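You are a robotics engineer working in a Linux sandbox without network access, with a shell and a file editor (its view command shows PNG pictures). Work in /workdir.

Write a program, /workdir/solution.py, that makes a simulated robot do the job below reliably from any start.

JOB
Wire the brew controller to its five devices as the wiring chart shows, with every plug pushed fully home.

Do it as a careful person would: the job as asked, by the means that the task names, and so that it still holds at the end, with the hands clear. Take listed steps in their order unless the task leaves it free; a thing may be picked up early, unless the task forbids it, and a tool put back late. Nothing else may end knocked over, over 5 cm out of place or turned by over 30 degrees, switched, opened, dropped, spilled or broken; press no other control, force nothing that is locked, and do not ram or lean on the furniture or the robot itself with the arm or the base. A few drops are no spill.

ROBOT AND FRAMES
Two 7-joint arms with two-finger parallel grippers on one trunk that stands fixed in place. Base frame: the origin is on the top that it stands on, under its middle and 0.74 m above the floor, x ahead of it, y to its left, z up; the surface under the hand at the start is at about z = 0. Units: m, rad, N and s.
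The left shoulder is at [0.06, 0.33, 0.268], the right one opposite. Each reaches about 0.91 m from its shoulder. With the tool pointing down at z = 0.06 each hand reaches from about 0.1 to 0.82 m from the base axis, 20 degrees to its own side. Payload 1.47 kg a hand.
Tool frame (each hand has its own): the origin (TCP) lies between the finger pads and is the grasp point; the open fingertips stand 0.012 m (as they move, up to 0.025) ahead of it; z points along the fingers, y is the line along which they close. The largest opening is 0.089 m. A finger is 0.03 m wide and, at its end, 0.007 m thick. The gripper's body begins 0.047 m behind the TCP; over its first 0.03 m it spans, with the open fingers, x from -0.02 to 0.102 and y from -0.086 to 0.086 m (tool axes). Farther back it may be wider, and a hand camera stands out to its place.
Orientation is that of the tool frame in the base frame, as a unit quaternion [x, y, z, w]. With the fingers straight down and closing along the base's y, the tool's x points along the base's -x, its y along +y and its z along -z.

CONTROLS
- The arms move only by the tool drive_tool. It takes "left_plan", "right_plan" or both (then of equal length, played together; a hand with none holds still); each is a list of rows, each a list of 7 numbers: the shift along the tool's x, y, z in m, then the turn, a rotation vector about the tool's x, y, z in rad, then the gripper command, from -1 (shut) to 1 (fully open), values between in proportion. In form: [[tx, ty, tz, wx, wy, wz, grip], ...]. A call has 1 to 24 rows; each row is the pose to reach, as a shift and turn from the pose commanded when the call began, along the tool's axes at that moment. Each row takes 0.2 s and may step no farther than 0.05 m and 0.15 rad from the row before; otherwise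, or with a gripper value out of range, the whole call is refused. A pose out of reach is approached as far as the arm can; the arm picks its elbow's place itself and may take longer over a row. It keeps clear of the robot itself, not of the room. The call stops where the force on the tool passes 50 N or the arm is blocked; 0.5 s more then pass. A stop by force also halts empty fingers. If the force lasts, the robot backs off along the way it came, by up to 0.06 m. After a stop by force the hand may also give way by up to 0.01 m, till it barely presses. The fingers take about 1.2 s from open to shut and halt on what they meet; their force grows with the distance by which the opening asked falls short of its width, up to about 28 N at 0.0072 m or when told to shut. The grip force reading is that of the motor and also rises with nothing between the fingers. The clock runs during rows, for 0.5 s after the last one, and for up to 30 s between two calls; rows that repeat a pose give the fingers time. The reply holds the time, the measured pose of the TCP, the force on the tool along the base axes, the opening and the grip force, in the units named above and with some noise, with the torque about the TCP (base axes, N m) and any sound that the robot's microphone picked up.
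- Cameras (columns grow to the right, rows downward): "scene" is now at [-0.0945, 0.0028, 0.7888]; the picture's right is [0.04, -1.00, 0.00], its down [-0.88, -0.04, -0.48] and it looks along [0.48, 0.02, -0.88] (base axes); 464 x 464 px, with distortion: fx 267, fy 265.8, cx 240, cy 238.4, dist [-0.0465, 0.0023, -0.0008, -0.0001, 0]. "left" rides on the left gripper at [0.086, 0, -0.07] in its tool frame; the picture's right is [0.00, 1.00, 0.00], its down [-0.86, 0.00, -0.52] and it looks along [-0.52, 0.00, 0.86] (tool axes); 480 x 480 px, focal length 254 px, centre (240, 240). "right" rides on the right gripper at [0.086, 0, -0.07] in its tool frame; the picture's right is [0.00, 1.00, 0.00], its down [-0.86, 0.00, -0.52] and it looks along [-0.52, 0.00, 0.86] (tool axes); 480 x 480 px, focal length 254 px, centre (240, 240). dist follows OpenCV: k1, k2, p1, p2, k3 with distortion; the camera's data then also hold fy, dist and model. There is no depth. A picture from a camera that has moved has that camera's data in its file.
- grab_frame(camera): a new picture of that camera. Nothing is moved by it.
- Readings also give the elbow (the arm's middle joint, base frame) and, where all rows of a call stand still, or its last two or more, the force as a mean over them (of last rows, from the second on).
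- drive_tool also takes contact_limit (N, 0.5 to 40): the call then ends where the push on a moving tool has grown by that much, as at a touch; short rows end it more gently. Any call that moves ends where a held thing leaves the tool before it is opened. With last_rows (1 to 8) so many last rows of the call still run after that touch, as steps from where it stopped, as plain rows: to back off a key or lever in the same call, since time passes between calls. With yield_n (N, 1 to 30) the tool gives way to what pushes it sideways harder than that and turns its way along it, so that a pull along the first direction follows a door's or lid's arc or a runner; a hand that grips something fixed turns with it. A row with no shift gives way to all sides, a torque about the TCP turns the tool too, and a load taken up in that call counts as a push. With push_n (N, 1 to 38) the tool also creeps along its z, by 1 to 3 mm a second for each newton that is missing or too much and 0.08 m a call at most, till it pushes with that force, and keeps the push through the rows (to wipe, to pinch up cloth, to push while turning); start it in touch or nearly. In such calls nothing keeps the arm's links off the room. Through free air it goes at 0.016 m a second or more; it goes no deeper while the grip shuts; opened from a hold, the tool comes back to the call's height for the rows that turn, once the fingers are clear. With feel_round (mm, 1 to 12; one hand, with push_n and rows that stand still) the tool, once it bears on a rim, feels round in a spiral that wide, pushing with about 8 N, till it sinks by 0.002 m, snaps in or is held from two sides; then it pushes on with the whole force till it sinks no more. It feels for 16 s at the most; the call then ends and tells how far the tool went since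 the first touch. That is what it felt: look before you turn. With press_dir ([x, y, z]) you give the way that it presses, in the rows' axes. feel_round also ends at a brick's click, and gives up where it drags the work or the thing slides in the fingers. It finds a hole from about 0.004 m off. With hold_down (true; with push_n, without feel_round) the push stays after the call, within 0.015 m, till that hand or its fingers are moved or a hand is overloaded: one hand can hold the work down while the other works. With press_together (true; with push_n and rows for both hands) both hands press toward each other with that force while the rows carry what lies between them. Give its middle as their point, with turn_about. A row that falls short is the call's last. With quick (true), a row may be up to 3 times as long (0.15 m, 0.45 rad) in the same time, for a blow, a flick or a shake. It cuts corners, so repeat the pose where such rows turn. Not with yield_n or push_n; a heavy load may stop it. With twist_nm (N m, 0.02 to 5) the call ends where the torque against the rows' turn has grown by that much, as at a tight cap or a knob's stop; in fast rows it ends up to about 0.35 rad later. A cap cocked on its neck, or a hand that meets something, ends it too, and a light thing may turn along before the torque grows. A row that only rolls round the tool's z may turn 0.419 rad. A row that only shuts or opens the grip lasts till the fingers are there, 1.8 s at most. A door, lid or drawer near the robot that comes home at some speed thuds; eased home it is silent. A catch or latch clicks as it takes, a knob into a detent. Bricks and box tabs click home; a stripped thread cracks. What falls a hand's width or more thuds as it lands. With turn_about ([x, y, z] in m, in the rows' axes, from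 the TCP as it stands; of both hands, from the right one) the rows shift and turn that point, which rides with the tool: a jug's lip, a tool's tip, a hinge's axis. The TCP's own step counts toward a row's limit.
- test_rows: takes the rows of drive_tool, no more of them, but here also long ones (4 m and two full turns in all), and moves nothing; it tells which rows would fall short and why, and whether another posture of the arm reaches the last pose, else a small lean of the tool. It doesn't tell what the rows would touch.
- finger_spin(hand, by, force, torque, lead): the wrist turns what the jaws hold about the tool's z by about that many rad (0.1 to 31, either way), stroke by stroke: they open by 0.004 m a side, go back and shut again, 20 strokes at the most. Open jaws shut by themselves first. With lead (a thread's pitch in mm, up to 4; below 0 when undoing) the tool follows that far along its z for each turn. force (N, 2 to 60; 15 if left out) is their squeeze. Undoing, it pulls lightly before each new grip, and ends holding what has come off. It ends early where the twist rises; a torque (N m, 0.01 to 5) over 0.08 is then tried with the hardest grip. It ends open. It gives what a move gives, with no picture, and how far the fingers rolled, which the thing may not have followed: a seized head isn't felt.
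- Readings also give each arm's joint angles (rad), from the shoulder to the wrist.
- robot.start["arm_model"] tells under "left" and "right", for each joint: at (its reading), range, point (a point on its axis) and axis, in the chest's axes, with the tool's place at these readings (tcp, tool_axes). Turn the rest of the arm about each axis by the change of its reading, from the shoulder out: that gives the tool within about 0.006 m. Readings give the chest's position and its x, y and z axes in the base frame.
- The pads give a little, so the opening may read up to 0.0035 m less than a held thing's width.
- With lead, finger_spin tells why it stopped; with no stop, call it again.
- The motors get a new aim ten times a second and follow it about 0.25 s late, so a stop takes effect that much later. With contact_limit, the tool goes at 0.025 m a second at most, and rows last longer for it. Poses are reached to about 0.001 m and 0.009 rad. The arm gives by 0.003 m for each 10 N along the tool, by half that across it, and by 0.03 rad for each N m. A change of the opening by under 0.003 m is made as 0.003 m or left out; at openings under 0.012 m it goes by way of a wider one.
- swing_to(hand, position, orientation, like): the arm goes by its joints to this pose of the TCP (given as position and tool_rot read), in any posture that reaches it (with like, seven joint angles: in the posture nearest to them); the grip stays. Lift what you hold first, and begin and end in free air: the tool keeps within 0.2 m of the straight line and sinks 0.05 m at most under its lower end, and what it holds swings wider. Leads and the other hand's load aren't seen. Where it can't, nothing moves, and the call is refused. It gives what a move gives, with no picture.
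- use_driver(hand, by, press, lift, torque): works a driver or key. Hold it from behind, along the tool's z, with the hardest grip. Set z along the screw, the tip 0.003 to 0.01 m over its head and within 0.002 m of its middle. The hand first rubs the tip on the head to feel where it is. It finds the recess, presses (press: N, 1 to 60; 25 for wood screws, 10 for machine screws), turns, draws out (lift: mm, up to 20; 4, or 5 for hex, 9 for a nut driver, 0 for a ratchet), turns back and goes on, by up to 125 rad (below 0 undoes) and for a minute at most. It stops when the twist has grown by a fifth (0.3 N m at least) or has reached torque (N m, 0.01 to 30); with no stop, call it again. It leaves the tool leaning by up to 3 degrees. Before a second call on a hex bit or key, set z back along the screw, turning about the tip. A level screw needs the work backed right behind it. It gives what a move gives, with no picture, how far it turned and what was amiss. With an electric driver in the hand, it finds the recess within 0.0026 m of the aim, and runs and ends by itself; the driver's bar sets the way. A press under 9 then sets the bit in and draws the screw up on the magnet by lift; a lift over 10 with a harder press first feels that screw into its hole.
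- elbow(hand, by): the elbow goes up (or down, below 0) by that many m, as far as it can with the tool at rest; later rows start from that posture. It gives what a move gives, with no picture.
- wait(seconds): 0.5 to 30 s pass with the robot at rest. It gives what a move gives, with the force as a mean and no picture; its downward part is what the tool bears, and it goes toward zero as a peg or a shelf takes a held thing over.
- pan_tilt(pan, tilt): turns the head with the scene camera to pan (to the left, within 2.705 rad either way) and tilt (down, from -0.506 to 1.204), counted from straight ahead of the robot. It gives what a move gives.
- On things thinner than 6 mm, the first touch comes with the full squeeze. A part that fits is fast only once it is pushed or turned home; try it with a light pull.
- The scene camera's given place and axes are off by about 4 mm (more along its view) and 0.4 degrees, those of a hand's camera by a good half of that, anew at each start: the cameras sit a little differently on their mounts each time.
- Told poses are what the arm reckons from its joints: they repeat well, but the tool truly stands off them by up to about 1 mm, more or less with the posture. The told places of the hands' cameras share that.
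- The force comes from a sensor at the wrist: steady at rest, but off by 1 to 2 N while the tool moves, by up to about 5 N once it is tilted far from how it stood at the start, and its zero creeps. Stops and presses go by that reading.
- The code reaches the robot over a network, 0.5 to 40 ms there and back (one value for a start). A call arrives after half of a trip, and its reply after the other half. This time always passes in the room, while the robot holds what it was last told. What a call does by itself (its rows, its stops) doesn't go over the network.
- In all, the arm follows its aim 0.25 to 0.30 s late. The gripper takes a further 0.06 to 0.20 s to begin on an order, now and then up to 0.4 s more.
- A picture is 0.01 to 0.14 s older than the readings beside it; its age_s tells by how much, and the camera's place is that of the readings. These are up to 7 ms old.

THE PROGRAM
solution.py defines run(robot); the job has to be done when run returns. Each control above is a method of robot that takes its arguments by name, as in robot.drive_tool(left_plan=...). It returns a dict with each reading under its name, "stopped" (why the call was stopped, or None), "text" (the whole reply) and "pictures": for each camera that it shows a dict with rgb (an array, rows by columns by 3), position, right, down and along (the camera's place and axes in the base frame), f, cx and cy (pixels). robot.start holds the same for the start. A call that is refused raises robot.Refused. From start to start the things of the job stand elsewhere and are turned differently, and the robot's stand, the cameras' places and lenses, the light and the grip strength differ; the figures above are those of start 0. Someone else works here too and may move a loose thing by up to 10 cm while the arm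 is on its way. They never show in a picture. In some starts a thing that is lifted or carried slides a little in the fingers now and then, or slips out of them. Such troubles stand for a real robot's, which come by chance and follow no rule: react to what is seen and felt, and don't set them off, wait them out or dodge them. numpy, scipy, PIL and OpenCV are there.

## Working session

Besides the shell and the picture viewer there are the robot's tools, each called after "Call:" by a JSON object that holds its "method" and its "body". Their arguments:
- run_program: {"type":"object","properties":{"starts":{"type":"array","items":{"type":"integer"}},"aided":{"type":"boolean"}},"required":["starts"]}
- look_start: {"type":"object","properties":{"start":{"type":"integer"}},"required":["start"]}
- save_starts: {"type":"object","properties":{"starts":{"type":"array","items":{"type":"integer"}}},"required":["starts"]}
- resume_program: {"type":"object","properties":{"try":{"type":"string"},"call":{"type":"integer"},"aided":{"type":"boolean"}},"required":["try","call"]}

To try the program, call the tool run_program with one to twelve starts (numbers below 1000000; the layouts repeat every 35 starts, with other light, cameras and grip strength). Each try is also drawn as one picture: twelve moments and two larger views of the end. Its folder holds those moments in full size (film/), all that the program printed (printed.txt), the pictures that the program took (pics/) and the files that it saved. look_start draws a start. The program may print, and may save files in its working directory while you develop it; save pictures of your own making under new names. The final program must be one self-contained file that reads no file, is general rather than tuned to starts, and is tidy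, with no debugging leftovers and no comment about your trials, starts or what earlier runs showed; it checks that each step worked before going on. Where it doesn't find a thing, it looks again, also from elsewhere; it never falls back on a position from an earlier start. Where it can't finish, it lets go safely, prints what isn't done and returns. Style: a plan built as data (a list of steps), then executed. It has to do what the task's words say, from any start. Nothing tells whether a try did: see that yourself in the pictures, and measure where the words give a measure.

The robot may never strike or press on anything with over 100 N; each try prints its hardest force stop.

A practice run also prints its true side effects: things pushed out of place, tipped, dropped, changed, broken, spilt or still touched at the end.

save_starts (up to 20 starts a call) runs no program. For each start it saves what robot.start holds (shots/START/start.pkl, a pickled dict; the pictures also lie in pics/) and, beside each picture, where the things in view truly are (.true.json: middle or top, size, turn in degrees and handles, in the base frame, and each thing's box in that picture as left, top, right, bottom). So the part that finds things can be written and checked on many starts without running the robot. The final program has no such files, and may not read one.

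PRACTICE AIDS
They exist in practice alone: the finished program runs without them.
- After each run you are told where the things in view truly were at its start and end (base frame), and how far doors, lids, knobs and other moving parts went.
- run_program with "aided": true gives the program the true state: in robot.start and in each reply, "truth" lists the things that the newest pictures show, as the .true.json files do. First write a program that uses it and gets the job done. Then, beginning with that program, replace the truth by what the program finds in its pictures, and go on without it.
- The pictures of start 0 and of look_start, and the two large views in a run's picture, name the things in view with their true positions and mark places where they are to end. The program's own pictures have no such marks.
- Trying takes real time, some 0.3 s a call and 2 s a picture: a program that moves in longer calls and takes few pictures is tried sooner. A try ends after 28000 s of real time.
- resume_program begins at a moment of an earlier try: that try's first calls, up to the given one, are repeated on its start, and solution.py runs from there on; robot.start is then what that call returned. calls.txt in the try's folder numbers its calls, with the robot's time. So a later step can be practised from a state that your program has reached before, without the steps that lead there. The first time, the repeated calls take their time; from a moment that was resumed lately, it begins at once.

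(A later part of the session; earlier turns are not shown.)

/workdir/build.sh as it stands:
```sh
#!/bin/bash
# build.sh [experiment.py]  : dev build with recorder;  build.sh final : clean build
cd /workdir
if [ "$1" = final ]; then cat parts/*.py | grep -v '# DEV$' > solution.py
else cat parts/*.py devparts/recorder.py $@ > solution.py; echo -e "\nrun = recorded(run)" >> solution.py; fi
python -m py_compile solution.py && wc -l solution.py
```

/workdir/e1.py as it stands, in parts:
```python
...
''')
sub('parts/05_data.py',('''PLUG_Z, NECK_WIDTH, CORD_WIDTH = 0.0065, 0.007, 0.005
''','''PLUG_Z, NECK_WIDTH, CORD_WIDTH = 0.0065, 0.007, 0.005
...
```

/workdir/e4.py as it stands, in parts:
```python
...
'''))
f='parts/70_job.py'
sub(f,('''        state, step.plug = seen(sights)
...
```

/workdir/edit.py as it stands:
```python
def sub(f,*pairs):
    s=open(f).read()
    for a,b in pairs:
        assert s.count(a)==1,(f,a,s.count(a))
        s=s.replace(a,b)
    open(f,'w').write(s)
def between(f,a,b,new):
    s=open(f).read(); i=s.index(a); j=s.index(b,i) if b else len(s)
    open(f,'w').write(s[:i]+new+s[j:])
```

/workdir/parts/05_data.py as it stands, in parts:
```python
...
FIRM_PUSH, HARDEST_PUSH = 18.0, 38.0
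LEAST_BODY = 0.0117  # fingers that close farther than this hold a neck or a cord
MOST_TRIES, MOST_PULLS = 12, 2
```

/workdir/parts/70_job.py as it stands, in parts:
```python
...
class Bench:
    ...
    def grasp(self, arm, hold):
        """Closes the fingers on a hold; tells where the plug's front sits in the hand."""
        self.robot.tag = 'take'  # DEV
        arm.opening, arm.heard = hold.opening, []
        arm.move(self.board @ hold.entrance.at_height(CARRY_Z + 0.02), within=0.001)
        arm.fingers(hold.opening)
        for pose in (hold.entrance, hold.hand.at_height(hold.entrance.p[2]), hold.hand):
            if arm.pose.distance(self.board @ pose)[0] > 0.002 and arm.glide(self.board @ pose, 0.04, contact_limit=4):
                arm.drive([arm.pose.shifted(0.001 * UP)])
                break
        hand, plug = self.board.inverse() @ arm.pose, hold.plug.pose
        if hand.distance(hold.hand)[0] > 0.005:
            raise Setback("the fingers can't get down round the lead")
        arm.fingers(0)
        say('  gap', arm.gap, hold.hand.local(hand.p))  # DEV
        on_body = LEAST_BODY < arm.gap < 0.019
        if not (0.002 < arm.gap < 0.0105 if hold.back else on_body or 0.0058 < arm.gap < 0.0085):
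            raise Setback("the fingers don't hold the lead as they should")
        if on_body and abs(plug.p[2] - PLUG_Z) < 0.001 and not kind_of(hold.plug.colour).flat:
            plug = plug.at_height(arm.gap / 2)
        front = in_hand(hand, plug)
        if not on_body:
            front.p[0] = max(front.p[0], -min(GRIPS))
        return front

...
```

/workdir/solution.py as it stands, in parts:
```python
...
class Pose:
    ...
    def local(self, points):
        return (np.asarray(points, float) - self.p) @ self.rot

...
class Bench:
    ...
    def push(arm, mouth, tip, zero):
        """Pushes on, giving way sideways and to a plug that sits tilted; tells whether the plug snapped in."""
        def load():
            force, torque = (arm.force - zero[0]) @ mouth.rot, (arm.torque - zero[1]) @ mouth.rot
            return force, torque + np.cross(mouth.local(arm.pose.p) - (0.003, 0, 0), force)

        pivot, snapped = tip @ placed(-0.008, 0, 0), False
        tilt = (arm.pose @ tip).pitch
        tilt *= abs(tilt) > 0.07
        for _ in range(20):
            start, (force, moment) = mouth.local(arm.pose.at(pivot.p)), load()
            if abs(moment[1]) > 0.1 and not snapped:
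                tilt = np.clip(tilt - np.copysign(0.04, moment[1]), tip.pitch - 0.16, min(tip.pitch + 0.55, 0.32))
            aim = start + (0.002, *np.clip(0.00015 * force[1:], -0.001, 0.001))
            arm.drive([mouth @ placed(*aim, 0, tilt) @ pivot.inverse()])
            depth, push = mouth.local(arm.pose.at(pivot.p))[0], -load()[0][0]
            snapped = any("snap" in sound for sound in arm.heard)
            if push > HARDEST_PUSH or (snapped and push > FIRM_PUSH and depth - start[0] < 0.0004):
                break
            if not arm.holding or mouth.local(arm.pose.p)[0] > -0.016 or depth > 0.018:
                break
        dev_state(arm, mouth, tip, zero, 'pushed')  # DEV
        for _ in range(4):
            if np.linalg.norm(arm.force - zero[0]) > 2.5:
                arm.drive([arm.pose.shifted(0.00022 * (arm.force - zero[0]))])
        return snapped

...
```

```bash
cd /workdir && cp old/parts_v5/* parts/ && python - <<'E'
from edit import *
sub('parts/05_data.py',('''LEAST_BODY = 0.0117  # fingers that close farther than this hold a neck or a cord
''','''LEAST_BODY, LEAST_NECK = 0.0117, 0.0058  # fingers that close farther than this hold something thinner
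'''))
sub('parts/70_job.py',('on_body or 0.0058 < arm.gap < 0.0085','on_body or LEAST_NECK < arm.gap < 0.0085'),
 ('            if not arm.holding or mouth.local(arm.pose.p)[0] > -0.016 or depth > 0.018:','            if arm.gap < LEAST_NECK or mouth.local(arm.pose.p)[0] > -0.016 or depth > 0.018:'))
E
diff -r parts old/parts_v5; ./build.sh final; awk 'length>120' solution.py; grep -n "say(\|dev_\|\.tag\|DEV\|open(\|truth\|pickle" solution.py; python -m pyflakes solution.py 2>&1 | head; cp solution.py old/final_b.py; md5sum solution.py
```

```text
diff -r parts/05_data.py old/parts_v5/05_data.py
89c89
< LEAST_BODY, LEAST_NECK = 0.0117, 0.0058  # fingers that close farther than this hold something thinner
---
> LEAST_BODY = 0.0117  # fingers that close farther than this hold a neck or a cord
diff -r parts/70_job.py old/parts_v5/70_job.py
248c248
<         if not (0.002 < arm.gap < 0.0105 if hold.back else on_body or LEAST_NECK < arm.gap < 0.0085):
---
>         if not (0.002 < arm.gap < 0.0105 if hold.back else on_body or 0.0058 < arm.gap < 0.0085):
321c321
<             if arm.gap < LEAST_NECK or mouth.local(arm.pose.p)[0] > -0.016 or depth > 0.018:
---
>             if not arm.holding or mouth.local(arm.pose.p)[0] > -0.016 or depth > 0.018:
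1573 solution.py
python3.13: No module named pyflakes
0e225543ad2735232539bf915435c9b3  solution.py
```

```bash
cd /workdir && cat parts/10_geometry.py parts/20_board.py parts/25_holes.py parts/50_chain.py
```

```text
# ---------------------------------------------------------------- geometry

# A hand's pose has the axes ahead, left and up when its fingers point down; DOWN turns them into the tool's.
DOWN = np.diag([-1.0, 1.0, -1.0])
UP = np.array([0.0, 0.0, 1.0])


def unit(v):
    return v / np.linalg.norm(v)


def wrap(angle):
    return (angle + np.pi) % (2 * np.pi) - np.pi


def ramp(value, low, high):
    return np.clip((value - low) / (high - low), 0, 1)


def turn(axis, angle):
    x, y, z = axis
    k = np.array([[0, -z, y], [z, 0, -x], [-y, x, 0]])
    return np.eye(3) + np.sin(angle) * k + (1 - np.cos(angle)) * k @ k


def rotvec(rot):
    return Rotation.from_matrix(rot).as_rotvec()


def heading(yaw=0.0, pitch=0.0, roll=0.0):
    """Axes (ahead, left, up) of a thing turned by yaw, with its nose raised by pitch."""
    return turn(UP, yaw) @ turn((0, 1, 0), -pitch) @ turn((1, 0, 0), roll)


@dataclass
class Pose:
    p: np.ndarray
    rot: np.ndarray

    def __matmul__(self, other):
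        return Pose(self.at(other.p), self.rot @ other.rot)

    def at(self, points):
        return self.p + np.asarray(points, float) @ self.rot.T

    def local(self, points):
        return (np.asarray(points, float) - self.p) @ self.rot

    def inverse(self):
        return Pose(-self.p @ self.rot, self.rot.T)

    def shifted(self, by):
        return Pose(self.p + by, self.rot)

    def at_height(self, z):
        return Pose(np.array([self.p[0], self.p[1], z]), self.rot)

    def towards(self, other, share):
        swing = Rotation.from_rotvec(share * rotvec(self.rot.T @ other.rot)).as_matrix()
        return Pose(self.p + share * (other.p - self.p), self.rot @ swing)

    def distance(self, other):
        return np.linalg.norm(other.p - self.p), np.linalg.norm(rotvec(self.rot.T @ other.rot))

    @property
    def yaw(self):
        return np.arctan2(-self.rot[0, 1], self.rot[1, 1])

    @property
    def pitch(self):
        return np.arcsin(self.rot[2, 0])

    @property
    def level(self):
        return Pose(self.p, heading(self.yaw))


def placed(x, y, z, yaw=0.0, pitch=0.0, roll=0.0):
    return Pose(np.array([x, y, z], float), heading(yaw, pitch, roll))


class View:
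    """One picture with the place of its camera; `mount` corrects the told place."""

    def __init__(self, picture, side=None, mount=None):
        self.rgb = np.ascontiguousarray(picture["rgb"], np.float32)
        axes = np.array([picture[k] for k in ("right", "down", "along")], float).T
        self.told = Pose(np.array(picture["position"], float), Rotation.from_matrix(axes).as_matrix())
        self.focal = np.array([picture["f"], picture.get("fy", picture["f"])])
        self.centre = np.array([picture["cx"], picture["cy"]]) - 0.5
        self.dist = picture.get("dist")
        self.side = side
        self.remount(np.zeros(6) if mount is None else mount)

    def remount(self, mount):
        self.eye = self.told @ Pose(mount[:3], Rotation.from_rotvec(mount[3:6]).as_matrix())

    def project(self, points):
        local = self.eye.local(points)
        xy = local[..., :2] / np.maximum(local[..., 2:], 1e-3)
        if self.dist is not None:
            k1, k2, p1, p2, k3 = self.dist
            x, y = np.clip(xy[..., 0], -2, 2), np.clip(xy[..., 1], -2, 2)
            r2 = x * x + y * y
            gain = 1 + r2 * (k1 + r2 * (k2 + r2 * k3))
            xy = np.stack([x * gain + 2 * p1 * x * y + p2 * (r2 + 2 * x * x),
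                           y * gain + p1 * (r2 + 2 * y * y) + 2 * p2 * x * y], -1)
        return self.centre + self.focal * xy

    def shows(self, pixels, rim=2):
        size = np.array(self.rgb.shape[1::-1])
        return np.all((pixels >= rim) & (pixels <= size - 1 - rim), -1)

    def sample(self, pixels, image=None, method=cv2.INTER_LINEAR):
        """Values of the picture (or of a map of its size) at a 2-d array of pixels."""
        image = self.rgb if image is None else image
        return cv2.remap(image, pixels.astype(np.float32), None, method, borderMode=cv2.BORDER_REPLICATE)


def mesh(*axes):
    """All combinations of the given values, with the combination along the last axis."""
    return np.stack(np.meshgrid(*[np.atleast_1d(a) for a in axes], indexing="ij"), -1).astype(float)


def tones(rgb):
    """Log brightness, red against green and yellow against blue: shade changes only the first."""
    r, g, b = np.moveaxis(np.log(np.asarray(rgb, np.float32) + 8), -1, 0)
    return np.stack([(r + g + b) / 3, r - g, (r + g) / 2 - b], -1)


# ---------------------------------------------------------------- finding the board

# Patches of the board's look: x from, x to, y middle, width, height, colour.
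BOARD_LOOK = [
    (0.004, 0.080, 0.290, 0.054, 0.065, (45, 40, 36)),
    (0.002, 0.008, 0.178, 0.088, 0.064, (45, 72, 52)),
    (0.004, 0.086, 0.222, 0.004, 0.064, (45, 72, 52)),
    (0.004, 0.086, 0.134, 0.004, 0.064, (45, 72, 52)),
    (0.022, 0.074, 0.178, 0.054, 0.067, (120, 112, 105)),
    (0.003, 0.012, 0.000, 0.184, 0.073, (215, 205, 190)),
    (0.014, 0.066, 0.070, 0.044, 0.073, (215, 205, 190)),
    (0.014, 0.066, -0.070, 0.044, 0.073, (215, 205, 190)),
    (0.019, 0.045, 0.000, 0.082, 0.073, (34, 34, 30)),
    (0.012, 0.054, -0.152, 0.040, 0.070, (55, 50, 45)),
    (0.003, 0.020, -0.232, 0.042, 0.065, (195, 145, 25)),
    (0.003, 0.050, -0.302, 0.042, 0.065, (35, 58, 90)),
    (-0.030, -0.015, 0.000, 0.660, 0.000, (135, 92, 50)),
    (0.020, 0.060, 0.375, 0.030, 0.000, (150, 105, 58)),
    (0.020, 0.060, -0.400, 0.030, 0.000, (150, 105, 58)),
]


def board_match(views, poses):
    """How well the board's look fits the pictures (-1 to 1), for each (x, y, yaw)."""
    points, colours = [], []
    for x0, x1, y, width, z, colour in BOARD_LOOK:
        along = np.linspace(x0, x1, 1 + int((x1 - x0) / 0.012 + 0.5))
        across = y + np.linspace(-0.5, 0.5, 2 + int(width / 0.015)) * width
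        points.append(mesh(along, across, z).reshape(-1, 3))
        colours += [colour] * len(points[-1])
    points, model = np.concatenate(points), tones(colours) * (1, 2, 1.5)
    x, y, yaw = poses.T[:, :, None]
    world = np.stack([x + np.cos(yaw) * points[:, 0] - np.sin(yaw) * points[:, 1],
                      y + np.sin(yaw) * points[:, 0] + np.cos(yaw) * points[:, 1],
                      0 * x + points[:, 2]], -1)
    total, weight = 0.0, 0.5
    for view in views:
        pixels = view.project(world)
        seen = view.shows(pixels)[..., None]
        count = seen.sum(1, keepdims=True) + 1e-6
        a, b = [(v - (v * seen).sum(1, keepdims=True) / count) * seen
                for v in (tones(view.sample(pixels)) * (1, 2, 1.5), model[None])]
        share = count[:, 0, 0] / len(points)
        total += share * (a * b).sum((1, 2)) / np.sqrt((a * a).sum((1, 2)) * (b * b).sum((1, 2)) + 1e-6)
        weight += share
    return total / weight


def find_board(views):
    """The board's frame, to a few millimetres, and the quality of the match."""
    poses = mesh(np.arange(0.3, 0.7, 0.016), np.arange(-0.32, 0.32, 0.016), np.arange(-0.24, 0.25, 0.08))
    poses = poses.reshape(-1, 3)
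    for step in (0.008, 0.003, 0.001, 0.0):
        match = np.concatenate([board_match(views, part) for part in np.array_split(poses, 1 + len(poses) // 500)])
        best = poses[match.argmax()]
        near = np.arange(-3, 4) * step
        poses = best + mesh(near, near, 4 * near).reshape(-1, 3)
    return placed(best[0], best[1], 0.0, best[2]), match.max()


def socket_pose(board, socket):
    return board @ placed(0.0, SOCKETS[socket][0], SOCKET_Z)


def find_hole(view, board, socket, reach=0.009):
    """The pixel of a socket's hole, sought round the place where it should show, or None."""
    def ticks(half):
        return np.arange(-round(half / step), round(half / step) + 1) * step

    step, mouth, kind = 0.00025, socket_pose(board, socket), KINDS[SOCKETS[socket][1]]
    half = np.array(kind.hole) / 2
    spots = np.abs(mesh(ticks(half[0] + 0.003), ticks(half[1] + 0.003)))
    outside = (spots - half).max(-1) if kind.flat else np.linalg.norm(spots, axis=-1) - half[0]
    template = np.tanh(outside / 0.0008).astype(np.float32)
    points = mouth.at(mesh(0, ticks(half[0] + 0.003 + reach), ticks(half[1] + 0.003 + reach))[0])
    patch = tones(view.sample(view.project(points), method=cv2.INTER_CUBIC).clip(0))[..., 0]
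    match = cv2.matchTemplate(patch, template, cv2.TM_CCOEFF_NORMED)
    peak = np.array(np.unravel_index(match.argmax(), match.shape))
    if match.max() < 0.7 or np.any(peak == 0) or np.any(peak + 1 == match.shape):
        return None
    peak = np.array(ndimage.center_of_mass(np.maximum(match - match.max() + 0.05, 0)))
    pixel = view.project(mouth.at([0, *((peak - (len(match) - 1) / 2) * step)]))
    return pixel if view.shows(pixel, 12) and np.linalg.norm(mouth.p - view.eye.p) < 0.3 else None


def fit_board(views, board):
    """The board's frame and the errors of the hand cameras' mounts that together explain the holes seen."""
    sides = sorted({view.side for view in views})
    sightings = [(view, socket, find_hole(view, board, socket)) for view in views for socket in SOCKETS]
    sightings = [sighting for sighting in sightings if sighting[2] is not None]

    def unpack(x):
        return board @ placed(x[0], x[1], x[2], x[3]), dict(zip(sides, x[4:].reshape(-1, 6)))

    def misses(x):
        frame, mounts = unpack(x)
        for view in views:
            view.remount(mounts[view.side])
        return np.array([view.project(socket_pose(frame, socket).p) - pixel for view, socket, pixel in sightings])

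    spread = np.r_[0.02, 0.02, 0.0004, 0.05, np.tile([0.002, 0.002, 0.003, 0.004, 0.004, 0.004], len(sides))]
    fit = least_squares(lambda x: np.r_[misses(x).ravel() / 0.6, x / spread], 0 * spread,
                        x_scale=spread, loss="soft_l1", f_scale=2.0)
    good = np.linalg.norm(misses(fit.x), axis=1) < 2 if sightings else []
    return *unpack(fit.x), {(view.side, socket) for (view, socket, _), ok in zip(sightings, good) if ok}


# ---------------------------------------------------------------- postures

class Chain:
    """An arm's joints, to foresee which posture a move will lead to."""

    def __init__(self, start, side):
        model, chest = start["arm_model"][side], np.array(start["chest position"])
        self.zero = np.array(model["at"])
        self.points = np.array(model["point"]) + chest
        self.axes = np.array([unit(np.array(a)) for a in model["axis"]])
        self.tool = Pose(model["tcp"] + chest, Rotation.from_matrix(np.array(model["tool_axes"]).T).as_matrix() @ DOWN)
        self.low, self.high = (np.array(model["range"]) + (0.03, -0.03)).T
        self.sense = self.axes[0, 2]

    def forward(self, q):
        """The tool's pose, and a point and the direction of each joint's axis."""
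        rot, shift, points, axes = np.eye(3), np.zeros(3), [], []
        for point, axis, angle in zip(self.points, self.axes, q - self.zero):
            points.append(rot @ point + shift)
            axes.append(rot @ axis)
            rot = rot @ turn(axis, angle)
            shift = points[-1] - rot @ point
        return Pose(shift, rot) @ self.tool, np.array(points), np.array(axes)

    def linearise(self, q, goal):
        tool, points, axes = self.forward(q)
        error = np.r_[goal.p - tool.p, rotvec(goal.rot @ tool.rot.T)]
        return np.vstack([np.cross(axes, tool.p - points).T, axes.T]), error

    def solve(self, q, goal, limited=True):
        """The posture nearest to q that reaches the goal, or None."""
        for _ in range(40):
            jac, error = self.linearise(q, goal)
            if np.abs(error).max() < 3e-4:
                return q
            free = np.ones(7)
            for _ in range(2):
                step = free * (jac.T @ np.linalg.solve((jac * free) @ jac.T + 1e-5 * np.eye(6), error))
                stuck = ((q <= self.low) & (step < 0)) | ((q >= self.high) & (step > 0))
                if not (limited and stuck.any()):
                    break
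                free[stuck] = 0
            q = q + step * min(1.0, 0.3 / (np.abs(step).max() + 1e-9))
            if limited:
                q = np.clip(q, self.low, self.high)
        return None

    def trace(self, q, poses):
        """The postures along straight moves through the poses, or None."""
        trail, here = [q], self.forward(q)[0]
        for goal in poses:
            far, angle = here.distance(goal)
            for share in np.linspace(0, 1, 2 + int(max(far / 0.04, angle / 0.15)))[1:]:
                q = self.solve(q, here.towards(goal, share))
                if q is None or np.abs(q - trail[-1]).max() > 0.7:
                    return None
                trail.append(q)
            here = goal
        return trail

    def postures(self, goal):
        """Elbow-up postures that reach the goal: the wrist either way round, the elbow leaning more or less."""
        way = goal.p - self.points[0]
        towards = self.sense * np.arctan2(way[1], way[0])
        found = []
        for seed in ([towards, 0.1, 0, 2.3, 0, 0.7, np.pi], [towards, 0.5, 0, 1.7, np.pi, -0.9, 0]):
            middle = self.solve(np.array(seed), goal, limited=False)
            if middle is not None:
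                found += [middle] + self.leanings(middle, goal, 1) + self.leanings(middle, goal, -1)
        found = [np.r_[wrap(q[:3]), q[3], wrap(q[4:])] for q in found]
        return [q for q in found if np.all((q > self.low) & (q < self.high))]

    def leanings(self, q, goal, sign):
        """Postures met while the elbow swings to one side and the tool stays."""
        found, way = [], sign * np.eye(7)[0]
        first = last = self.forward(q)[1][3]
        for _ in range(30):
            null = np.linalg.svd(self.linearise(q, goal)[0])[2][-1]
            way = null * np.sign(null @ way)
            q = self.solve(q + 0.15 * way, goal, limited=False)
            if q is None:
                break
            elbow = self.forward(q)[1][3]
            if np.linalg.norm(elbow - first) > 0.18:
                break
            if np.linalg.norm(elbow - last) > 0.02:
                found.append(q)
                last = elbow
        return found

    def clearance(self, q, board):
        """Room between the arm's widest parts and the side wall."""
        tool, points, axes = self.forward(q)
        parts = [points[3] - 0.09 * self.sense * axes[3], points[5] - 0.07 * self.sense * axes[5],
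                 points[6], *tool.at([(-0.07, 0, 0.08), (0, 0.04, 0.02), (0, -0.04, 0.02)])]
        return board.local(parts)[:, 1].min() - WALL_Y - 0.057

    def swings_clear(self, postures, board):
        """Whether swings through the postures keep off the wall and above all that is on the table."""
        least = min(0.012, self.clearance(postures[0], board) - 0.002)
        for here, there in zip(postures, postures[1:]):
            for q in np.linspace(here, there, 3 + int(np.abs(there - here).max() / 0.15))[1:-1]:
                x, _, z = board.local(self.forward(q)[0].at(HAND_CORNERS)).T
                if self.clearance(q, board) < least or np.any(z < np.interp(x, *SKYLINE)):
                    return False
        return True

    def strain(self, trail, board):
        """What speaks against a run of postures; infinite where it can't be done."""
        if trail is None:
            return np.inf
        q = np.array(trail)
        room = min(self.clearance(posture, board) for posture in q)
        across = max(self.sense * self.forward(posture)[0].p[1] for posture in (q[0], q[-1]))
        straightest, tightest = q[:, 3].min(), q[:, 3].max()
        flipping = len(q) > 1 and np.abs(q[:, 5]).min() < 0.15
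        if room < 0.015 or across > FARTHEST_ACROSS or straightest < 0.75 or tightest > 3.115 or flipping:
            return np.inf
        lean = max(0.0, 0.5 - self.forward(q[-1])[1][3, 2])
        return (30 * max(0.0, 0.06 - room) + 1.5 * max(0.0, 1.4 - straightest) + 6 * max(0.0, tightest - 3.0)
                + 3 * lean + 4 * max(0.0, np.abs(q[:, [4, 6]]).max() - 2.85) + 0.3 * (q[0, 5] < 0)
                + 15 * max(0.0, across - 0.1) + 0.3 * across
                + 0.05 * np.abs(q[:, 2]).max() + 0.1 * np.abs(np.diff(q[:, :3], axis=0)).sum())
```

```bash
cd /workdir && cat parts/30_table.py
```

```text
# ---------------------------------------------------------------- seeing the leads

CELL = 0.001


def read(layer, corner, points, beyond=0.0):
    """Values of a map at points; the map's cell (0, 0) lies at the corner."""
    cells = ((points[..., :2] - corner) / CELL)[..., ::-1].astype(np.float32)
    values = cv2.remap(layer, cells.reshape(-1, *cells.shape[-2:]), None, cv2.INTER_LINEAR, borderValue=beyond)
    return values.reshape(points.shape[:-1])


def disc(size):
    return cv2.getStructuringElement(cv2.MORPH_ELLIPSE, (size, size))


def against_table(picture, seen, near):
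    """A picture's tones less those of the bare table close by, as brightness, hue and fullness of colour."""
    contrast = picture - np.median(picture[seen & near], 0)
    light, redness, warmth = np.moveaxis(contrast, -1, 0)
    contrast = np.dstack([light, redness - 0.5 * warmth, warmth + 0.3 * light])
    bare = seen & np.all(np.abs(contrast[..., 1:]) < (0.09, 0.22), -1) & (warmth > -0.26)
    weight = cv2.erode(bare.astype(np.uint8), np.ones((3, 3))).astype(np.float32)[..., None]
    blurred = cv2.GaussianBlur(np.dstack([contrast * weight, weight]), (0, 0), 9)
    return (contrast - blurred[..., :3] / (blurred[..., 3:] + 0.01)) * seen[..., None]


def sort_colours(contrast):
    """For each lead colour, the share of each cell that shows it."""
    def share(strength, least):
        return ramp(strength / np.maximum(cv2.dilate(strength, np.ones((7, 7))), least), 0.3, 0.85)

    light, hue, full = np.moveaxis(cv2.GaussianBlur(contrast, (0, 0), 0.7), -1, 0)
    blue = cv2.dilate(ramp(-full - 0.25 * np.abs(light), 0.56, 0.68), np.ones((5, 5)))
    dark = -full + np.clip(0.4 * (-light - 0.25), 0, np.maximum(-1.5 * full, 0))
    return {"red": share(hue, 0.42),
            "yellow": share(np.minimum(-2 * hue, full), 0.36),
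            "blue": share(-full, 0.9) * blue,
            "black": share(dark, 0.46) * ramp(-light, -0.02, 0.1) * (1 - blue),
            "white": share(np.minimum(light, 0.4 * light - 1.3 * full), 0.36) * (1 - blue)}


class Sight:
    """A hand's picture laid on a level plane of the board's frame, as maps of where each lead's colour shows."""

    def __init__(self, view, board, z=PLUG_Z):
        self.view, self.z, self.eye = view, z, board.local(view.eye.p)
        reach = self.eye[2] - z
        self.corner = np.maximum(self.eye[:2] - reach, (-0.36, -0.5))
        end = np.minimum(self.eye[:2] + reach, (0.08, 0.48))
        cells = mesh(*[np.arange(a, b, CELL) for a, b in zip(self.corner, end)], z)[:, :, 0]
        pixels, x, y = view.project(board.at(cells)), cells[..., 0], cells[..., 1]
        plate = (x > -0.001) & (y > PLATE[2]) & (y < PLATE[3])
        self.seen = view.shows(pixels) & (pixels[..., 1] < FINGER_ROW) & ~plate
        near = np.linalg.norm(self.slant(cells), axis=-1) < 0.8
        self.shares = sort_colours(against_table(tones(view.sample(pixels)), self.seen, near))
        self.whole = {colour: self.mended(colour) for colour in self.shares}
        self.soft = {colour: cv2.GaussianBlur(layer, (0, 0), 1.2) for colour, layer in self.shares.items()}
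        self.any_lead = np.max(list(self.soft.values()), 0)

    def mended(self, colour):
        """A colour's map with the gaps filled where other cords run across it."""
        others = sum(layer for other, layer in self.shares.items() if other != colour)
        bridged = cv2.morphologyEx(self.shares[colour], cv2.MORPH_CLOSE, disc(11))
        return np.maximum(self.shares[colour], np.minimum(bridged, cv2.dilate(others, disc(5))))

    def slant(self, points):
        """How far points seem shifted in the map for each metre that they lie above its plane."""
        return (points[..., :2] - self.eye[:2]) / (self.eye[2] - points[..., 2:])

    def on_plane(self, points):
        return points[..., :2] + (points[..., 2:] - self.z) * self.slant(points)

    def read(self, layer, points, beyond=0.0):
        return read(layer, self.corner, self.on_plane(points), beyond)

    def sees(self, point):
        around = point + mesh((-0.012, 0.0), (-0.012, 0.012), 0).reshape(-1, 3)
        return self.read(self.seen.astype(np.float32), around).min() > 0.5

    def trace_cord(self, colour, plug):
        """Points of the map 4 mm apart along a plug's cord, for as far as it can be followed, also under others."""
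        front, here = self.on_plane(plug.at([(0, 0, 0), (-BODY - NECK, 0, 0)]))
        way, bends = np.arctan2(*(here - front)[::-1]), np.linspace(-0.45, 0.45, 19)
        course, found, doubt = [], 0, 0.0
        while len(course) < 62 and doubt < 6:
            rays = np.stack([np.cos(way + bends), np.sin(way + bends)], -1)
            ahead = here + rays[:, None] * np.array([0.004, 0.008, 0.012, 0.016])[:, None]
            seen = read(self.soft[colour], self.corner, ahead)
            covered = read(self.any_lead, self.corner, ahead) * (found > 3)
            best = (np.maximum(seen, 0.25 * covered) @ (0.4, 0.3, 0.2, 0.1) - 0.2 * np.abs(bends)).argmax()
            here, way, doubt = ahead[best, 0], way + bends[best], doubt + 1 - 0.6 * covered[best, 0]
            course.append(here)
            if seen[best, 0] > 0.35:
                found, doubt = len(course), 0.0
        return np.array(course[:found]).reshape(-1, 2)

    def without(self, plug):
        """The colours' maps less a plug and the first stretch of its cord."""
        def blank(points, size):
            for row, column in np.round((points - self.corner) / CELL).astype(int):
                cv2.circle(keep, (int(column), int(row)), size, 0, -1)

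        kind, keep = kind_of(plug.colour), np.ones(self.seen.shape, np.float32)
        body = mesh(np.arange(-BODY, 0.001, 0.003), np.linspace(-0.5, 0.5, 5) * kind.width, (-PLUG_Z, 0, PLUG_Z))
        blank(self.on_plane(plug.pose.at(body.reshape(-1, 3))), 3)
        blank(self.on_plane(plug.pose.at(mesh(np.arange(-BODY - NECK, kind.tip, 0.002), 0, 0)[:, 0, 0])), 7)
        blank(self.trace_cord(plug.colour, plug.pose), 5)
        masks = {plug.colour: keep}
        alike = {"white": "black", "black": "white"}.get(plug.colour)
        if alike:  # glints and shade on the plug pass for this colour, but unlike a cord they end with the plug
            patches, count = ndimage.label(self.shares[alike] > 0.7)
            runs_on = np.bincount(patches.ravel(), (keep * (patches > 0)).ravel(), count + 1) > 40
            masks[alike] = np.maximum(keep, cv2.dilate(runs_on[patches].astype(np.float32), disc(3)))
        return {colour: layer * masks.get(colour, 1) for colour, layer in self.shares.items()}


# ---------------------------------------------------------------- finding the plugs
# A fit is the (x, y, z, yaw, pitch) of the middle of a plug's body.

@dataclass(eq=False)
class Plug:
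    """A plug as seen, with the sight that shows it best; its pose is that of the body's front."""
    colour: str
    fit: np.ndarray
    score: float
    sight: Sight

    def __post_init__(self):
        self.middle = self.fit[:3]
        self.pose = placed(*self.fit) @ placed(BODY / 2, 0, 0)
        self.cord = self.sight.trace_cord(self.colour, self.pose)

    def ray(self):
        """The places where the plug's middle would be if it lay higher than it seems."""
        return self.middle + np.outer(np.arange(0, 0.036, 0.003), np.r_[-self.sight.slant(self.middle), 1])

    def apart(self, other):
        return np.linalg.norm(self.ray()[:, :2] - other.ray()[:, :2], axis=1).min()


def outline(kind, lean, step=0.001):
    """Points round the middle of a plug, weighted up inside it and down outside; `lean` is its top's offset."""
    points = mesh(np.arange(-0.024, 0.022, step), np.arange(-0.016, 0.0161, step), 0).reshape(-1, 3)
    x, y = points[:, 0], np.abs(points[:, 1])
    outside = np.maximum(x, y - 0.0035)
    for share in (-0.5, 0.25, 1.0):
        beyond = np.abs(points[:, :2] - share * lean) - (BODY / 2, kind.width / 2)
        outside = np.minimum(outside, beyond.max(-1))
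    used = (outside < 0.004) & ~((x > 0) & (outside > 0) & (y < kind.tip_width / 2 + 0.001))
    weights = (-np.tanh(outside / 0.001) * np.where(y < 0.003, 0.3, 1.0))[used]
    return points[used], weights / weights.clip(0).sum()


def best_fit(sights, colour, fits, like=None):
    """The fit whose outline covers the colour best, and how well; the outline is that of the fit `like`."""
    fits, scores = fits.reshape(-1, 5), 0.0
    axes = Rotation.from_euler("ZY", fits[:, 3:] * (1, -1)).as_matrix().transpose(0, 2, 1)
    for sight in sights:
        eye = UP if like is None else placed(*like).local(sight.eye)
        lean = -PLUG_Z * eye[:2] / max(eye[2], 0.6 * np.linalg.norm(eye))
        points, weights = outline(kind_of(colour), lean, 0.002 if len(fits) > 300 else 0.001)
        scores = scores + sight.read(sight.whole[colour], fits[:, None, :3] + points @ axes) @ weights
    return fits[scores.argmax()], scores.max() / len(sights)


def settle(sights, colour, fit):
    """Improves a fit's place and yaw in ever smaller steps."""
    for step in (0.002, 0.0015, 0.001, 0.0007, 0.0004, 0.0002):
        near = step * np.array([0, -1, 1])
        fit, score = best_fit(sights, colour, fit + mesh(near, near, 0, 50 * near, 0), fit)
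    return fit, score


def plugs_in(sight, colour, seated):
    """What looks like a loose plug of a colour in one sight; the cord tells which way round each lies."""
    blobs = cv2.GaussianBlur(sight.whole[colour], (0, 0), 4)
    peaks = np.argwhere((blobs > 0.42) & (blobs == ndimage.maximum_filter(blobs, 15)))
    taken = np.array([(x, SOCKETS[socket][0], SOCKET_Z) for socket in seated for x in (-0.02, -0.008)])
    taken = sight.on_plane(taken.reshape(-1, 3))
    near, found = 0.003 * np.arange(-2, 3), []
    for peak in sorted(peaks, key=lambda peak: -blobs[tuple(peak)])[:12]:
        fits = (*(sight.corner + CELL * peak), 0, 0, 0) + mesh(near, near, PLUG_Z, np.arange(24) * np.pi / 12, 0)
        rough, score = best_fit([sight], colour, fits)
        if score > 0.3 and rough[1] < BELLS_Y and np.all(np.linalg.norm(rough[:2] - taken, axis=1) > 0.0125):
            ways = [Plug(colour, *settle([sight], colour, rough + (0, 0, 0, flip, 0)), sight) for flip in (0, np.pi)]
            found.append(max(ways, key=lambda plug: plug.score + 0.02 * min(len(plug.cord), 10)))
    return [plug for plug in found if plug.score > 0.4 and len(plug.cord) >= 2]


def loose_plugs(sights, colour, seated):
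    """The loose plugs of a colour that the sights show, the likeliest first."""
    def merit(plug):
        return plug.score - 0.15 * np.linalg.norm(plug.sight.slant(plug.middle)) + 0.02 * min(len(plug.cord), 8)

    kept = []
    for plug in sorted((plug for sight in sights for plug in plugs_in(sight, colour, seated)), key=merit)[::-1]:
        if all(plug.apart(other) > 0.011 for other in kept):
            kept.append(plug)
    return kept


def measure(sights, plug):
    """A plug's pose from several sights: nose down where its cord is held up, and on the table if they agree."""
    colour, kind = plug.colour, kind_of(plug.colour)
    good = [sight for sight in sights if sight.sees(plug.middle)] or [plug.sight]

    def found(fit):
        fit, score = settle(good, colour, fit)
        return Plug(colour, fit, score, max(good, key=lambda sight: best_fit([sight], colour, fit, fit)[1]))

    for _ in range(2):
        heights = cord_course(sights, plug)[2:5, 2]
        dip = np.interp(heights.mean() if len(heights) else 0, *NOSE_DIP)
        z = max(PLUG_Z, kind.tip * np.sin(dip) + kind.hole[1] / 2 - 0.0005) + BODY / 2 * np.sin(dip)
        place = plug.middle[:2] - (z - plug.middle[2]) * plug.sight.slant(plug.middle)
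        plug = found(np.r_[place, z, plug.fit[3], -dip])
    if plug.score < 0.5:
        higher = np.array([(*middle, plug.fit[3], 0) for middle in plug.ray()])
        raised = found(best_fit(good, colour, higher)[0])
        if raised.score > plug.score + 0.15:
            return raised
    return plug


def cord_course(sights, plug):
    """Points 4 mm apart along a plug's cord, each at the height at which the other sights show the cord too."""
    heights, options = np.arange(0.0025, 0.07, 0.002), [(0.0, np.zeros((0, 3)))]
    climb = 0.04 * ((heights[:, None] - heights) / 0.002) ** 2
    for sight in sights:
        trace = sight.trace_cord(plug.colour, plug.pose)
        if not len(trace):
            continue
        flat = np.c_[trace, np.full(len(trace), sight.z)][:, None]
        points = flat + (sight.eye - flat) * ((heights - sight.z) / (sight.eye[2] - sight.z))[:, None]
        merits = sum(other.read(other.soft[plug.colour], points) for other in sights) - 2 * heights
        total, earlier = -50 * np.abs(heights - plug.pose.at((-BODY - NECK, 0, 0))[2]), []
        for merit in merits:
            earlier.append((total - climb).argmax(1))
            total = (total - climb).max(1) + merit
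        levels = [total.argmax()]
        for choice in earlier[:0:-1]:
            levels.insert(0, choice[levels[0]])
        options.append((total.max() - len(trace), points[np.arange(len(trace)), levels]))
    return max(options, key=lambda option: option[0])[1]


def plug_at(sights, colour, socket):
    """The plug that sits in a socket, home or not, or None; the sights are laid at the sockets' height."""
    middle = np.array([-BODY / 2, SOCKETS[socket][0], SOCKET_Z])
    sight = min(sights, key=lambda sight: np.linalg.norm(sight.slant(middle)))
    points, weights = outline(kind_of(colour), PLUG_Z * sight.slant(middle))
    rear = points[:, 0] < 0
    spots = middle + mesh(np.arange(-0.016, 0.004, 0.0005), np.arange(-0.002, 0.0021, 0.0005), 0).reshape(-1, 3)
    scores = sight.read(sight.whole[colour], spots[:, None] + points[rear]) @ weights[rear]
    plug = Plug(colour, np.r_[spots[scores.argmax()], 0, 0], scores.max() / weights[rear].clip(0).sum(), sight)
    return plug if plug.score > 0.3 and -plug.pose.p[0] < kind_of(colour).tip else None


def pinches(plug):
    """Whether another lead's cord runs right up to the front of a plug that sits in a socket."""
    starts = kind_of(plug.colour).width / 2 + 0.003 * np.arange(4)
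    fan = mesh((-1, 1), starts, np.linspace(0, 1.2, 13), np.arange(0.002, 0.026, 0.001))
    side, start, angle, far = np.moveaxis(fan, -1, 0)
    rays = np.stack([-0.002 - far * np.cos(angle), plug.middle[1] + side * (start + far * np.sin(angle)),
                     np.full_like(far, SOCKET_Z)], -1)
    others = [cv2.dilate(layer, disc(3)) for colour, layer in plug.sight.shares.items() if colour != plug.colour]
    return np.percentile([plug.sight.read(layer, rays) for layer in others], 20, axis=-1).max() > 0.85
```

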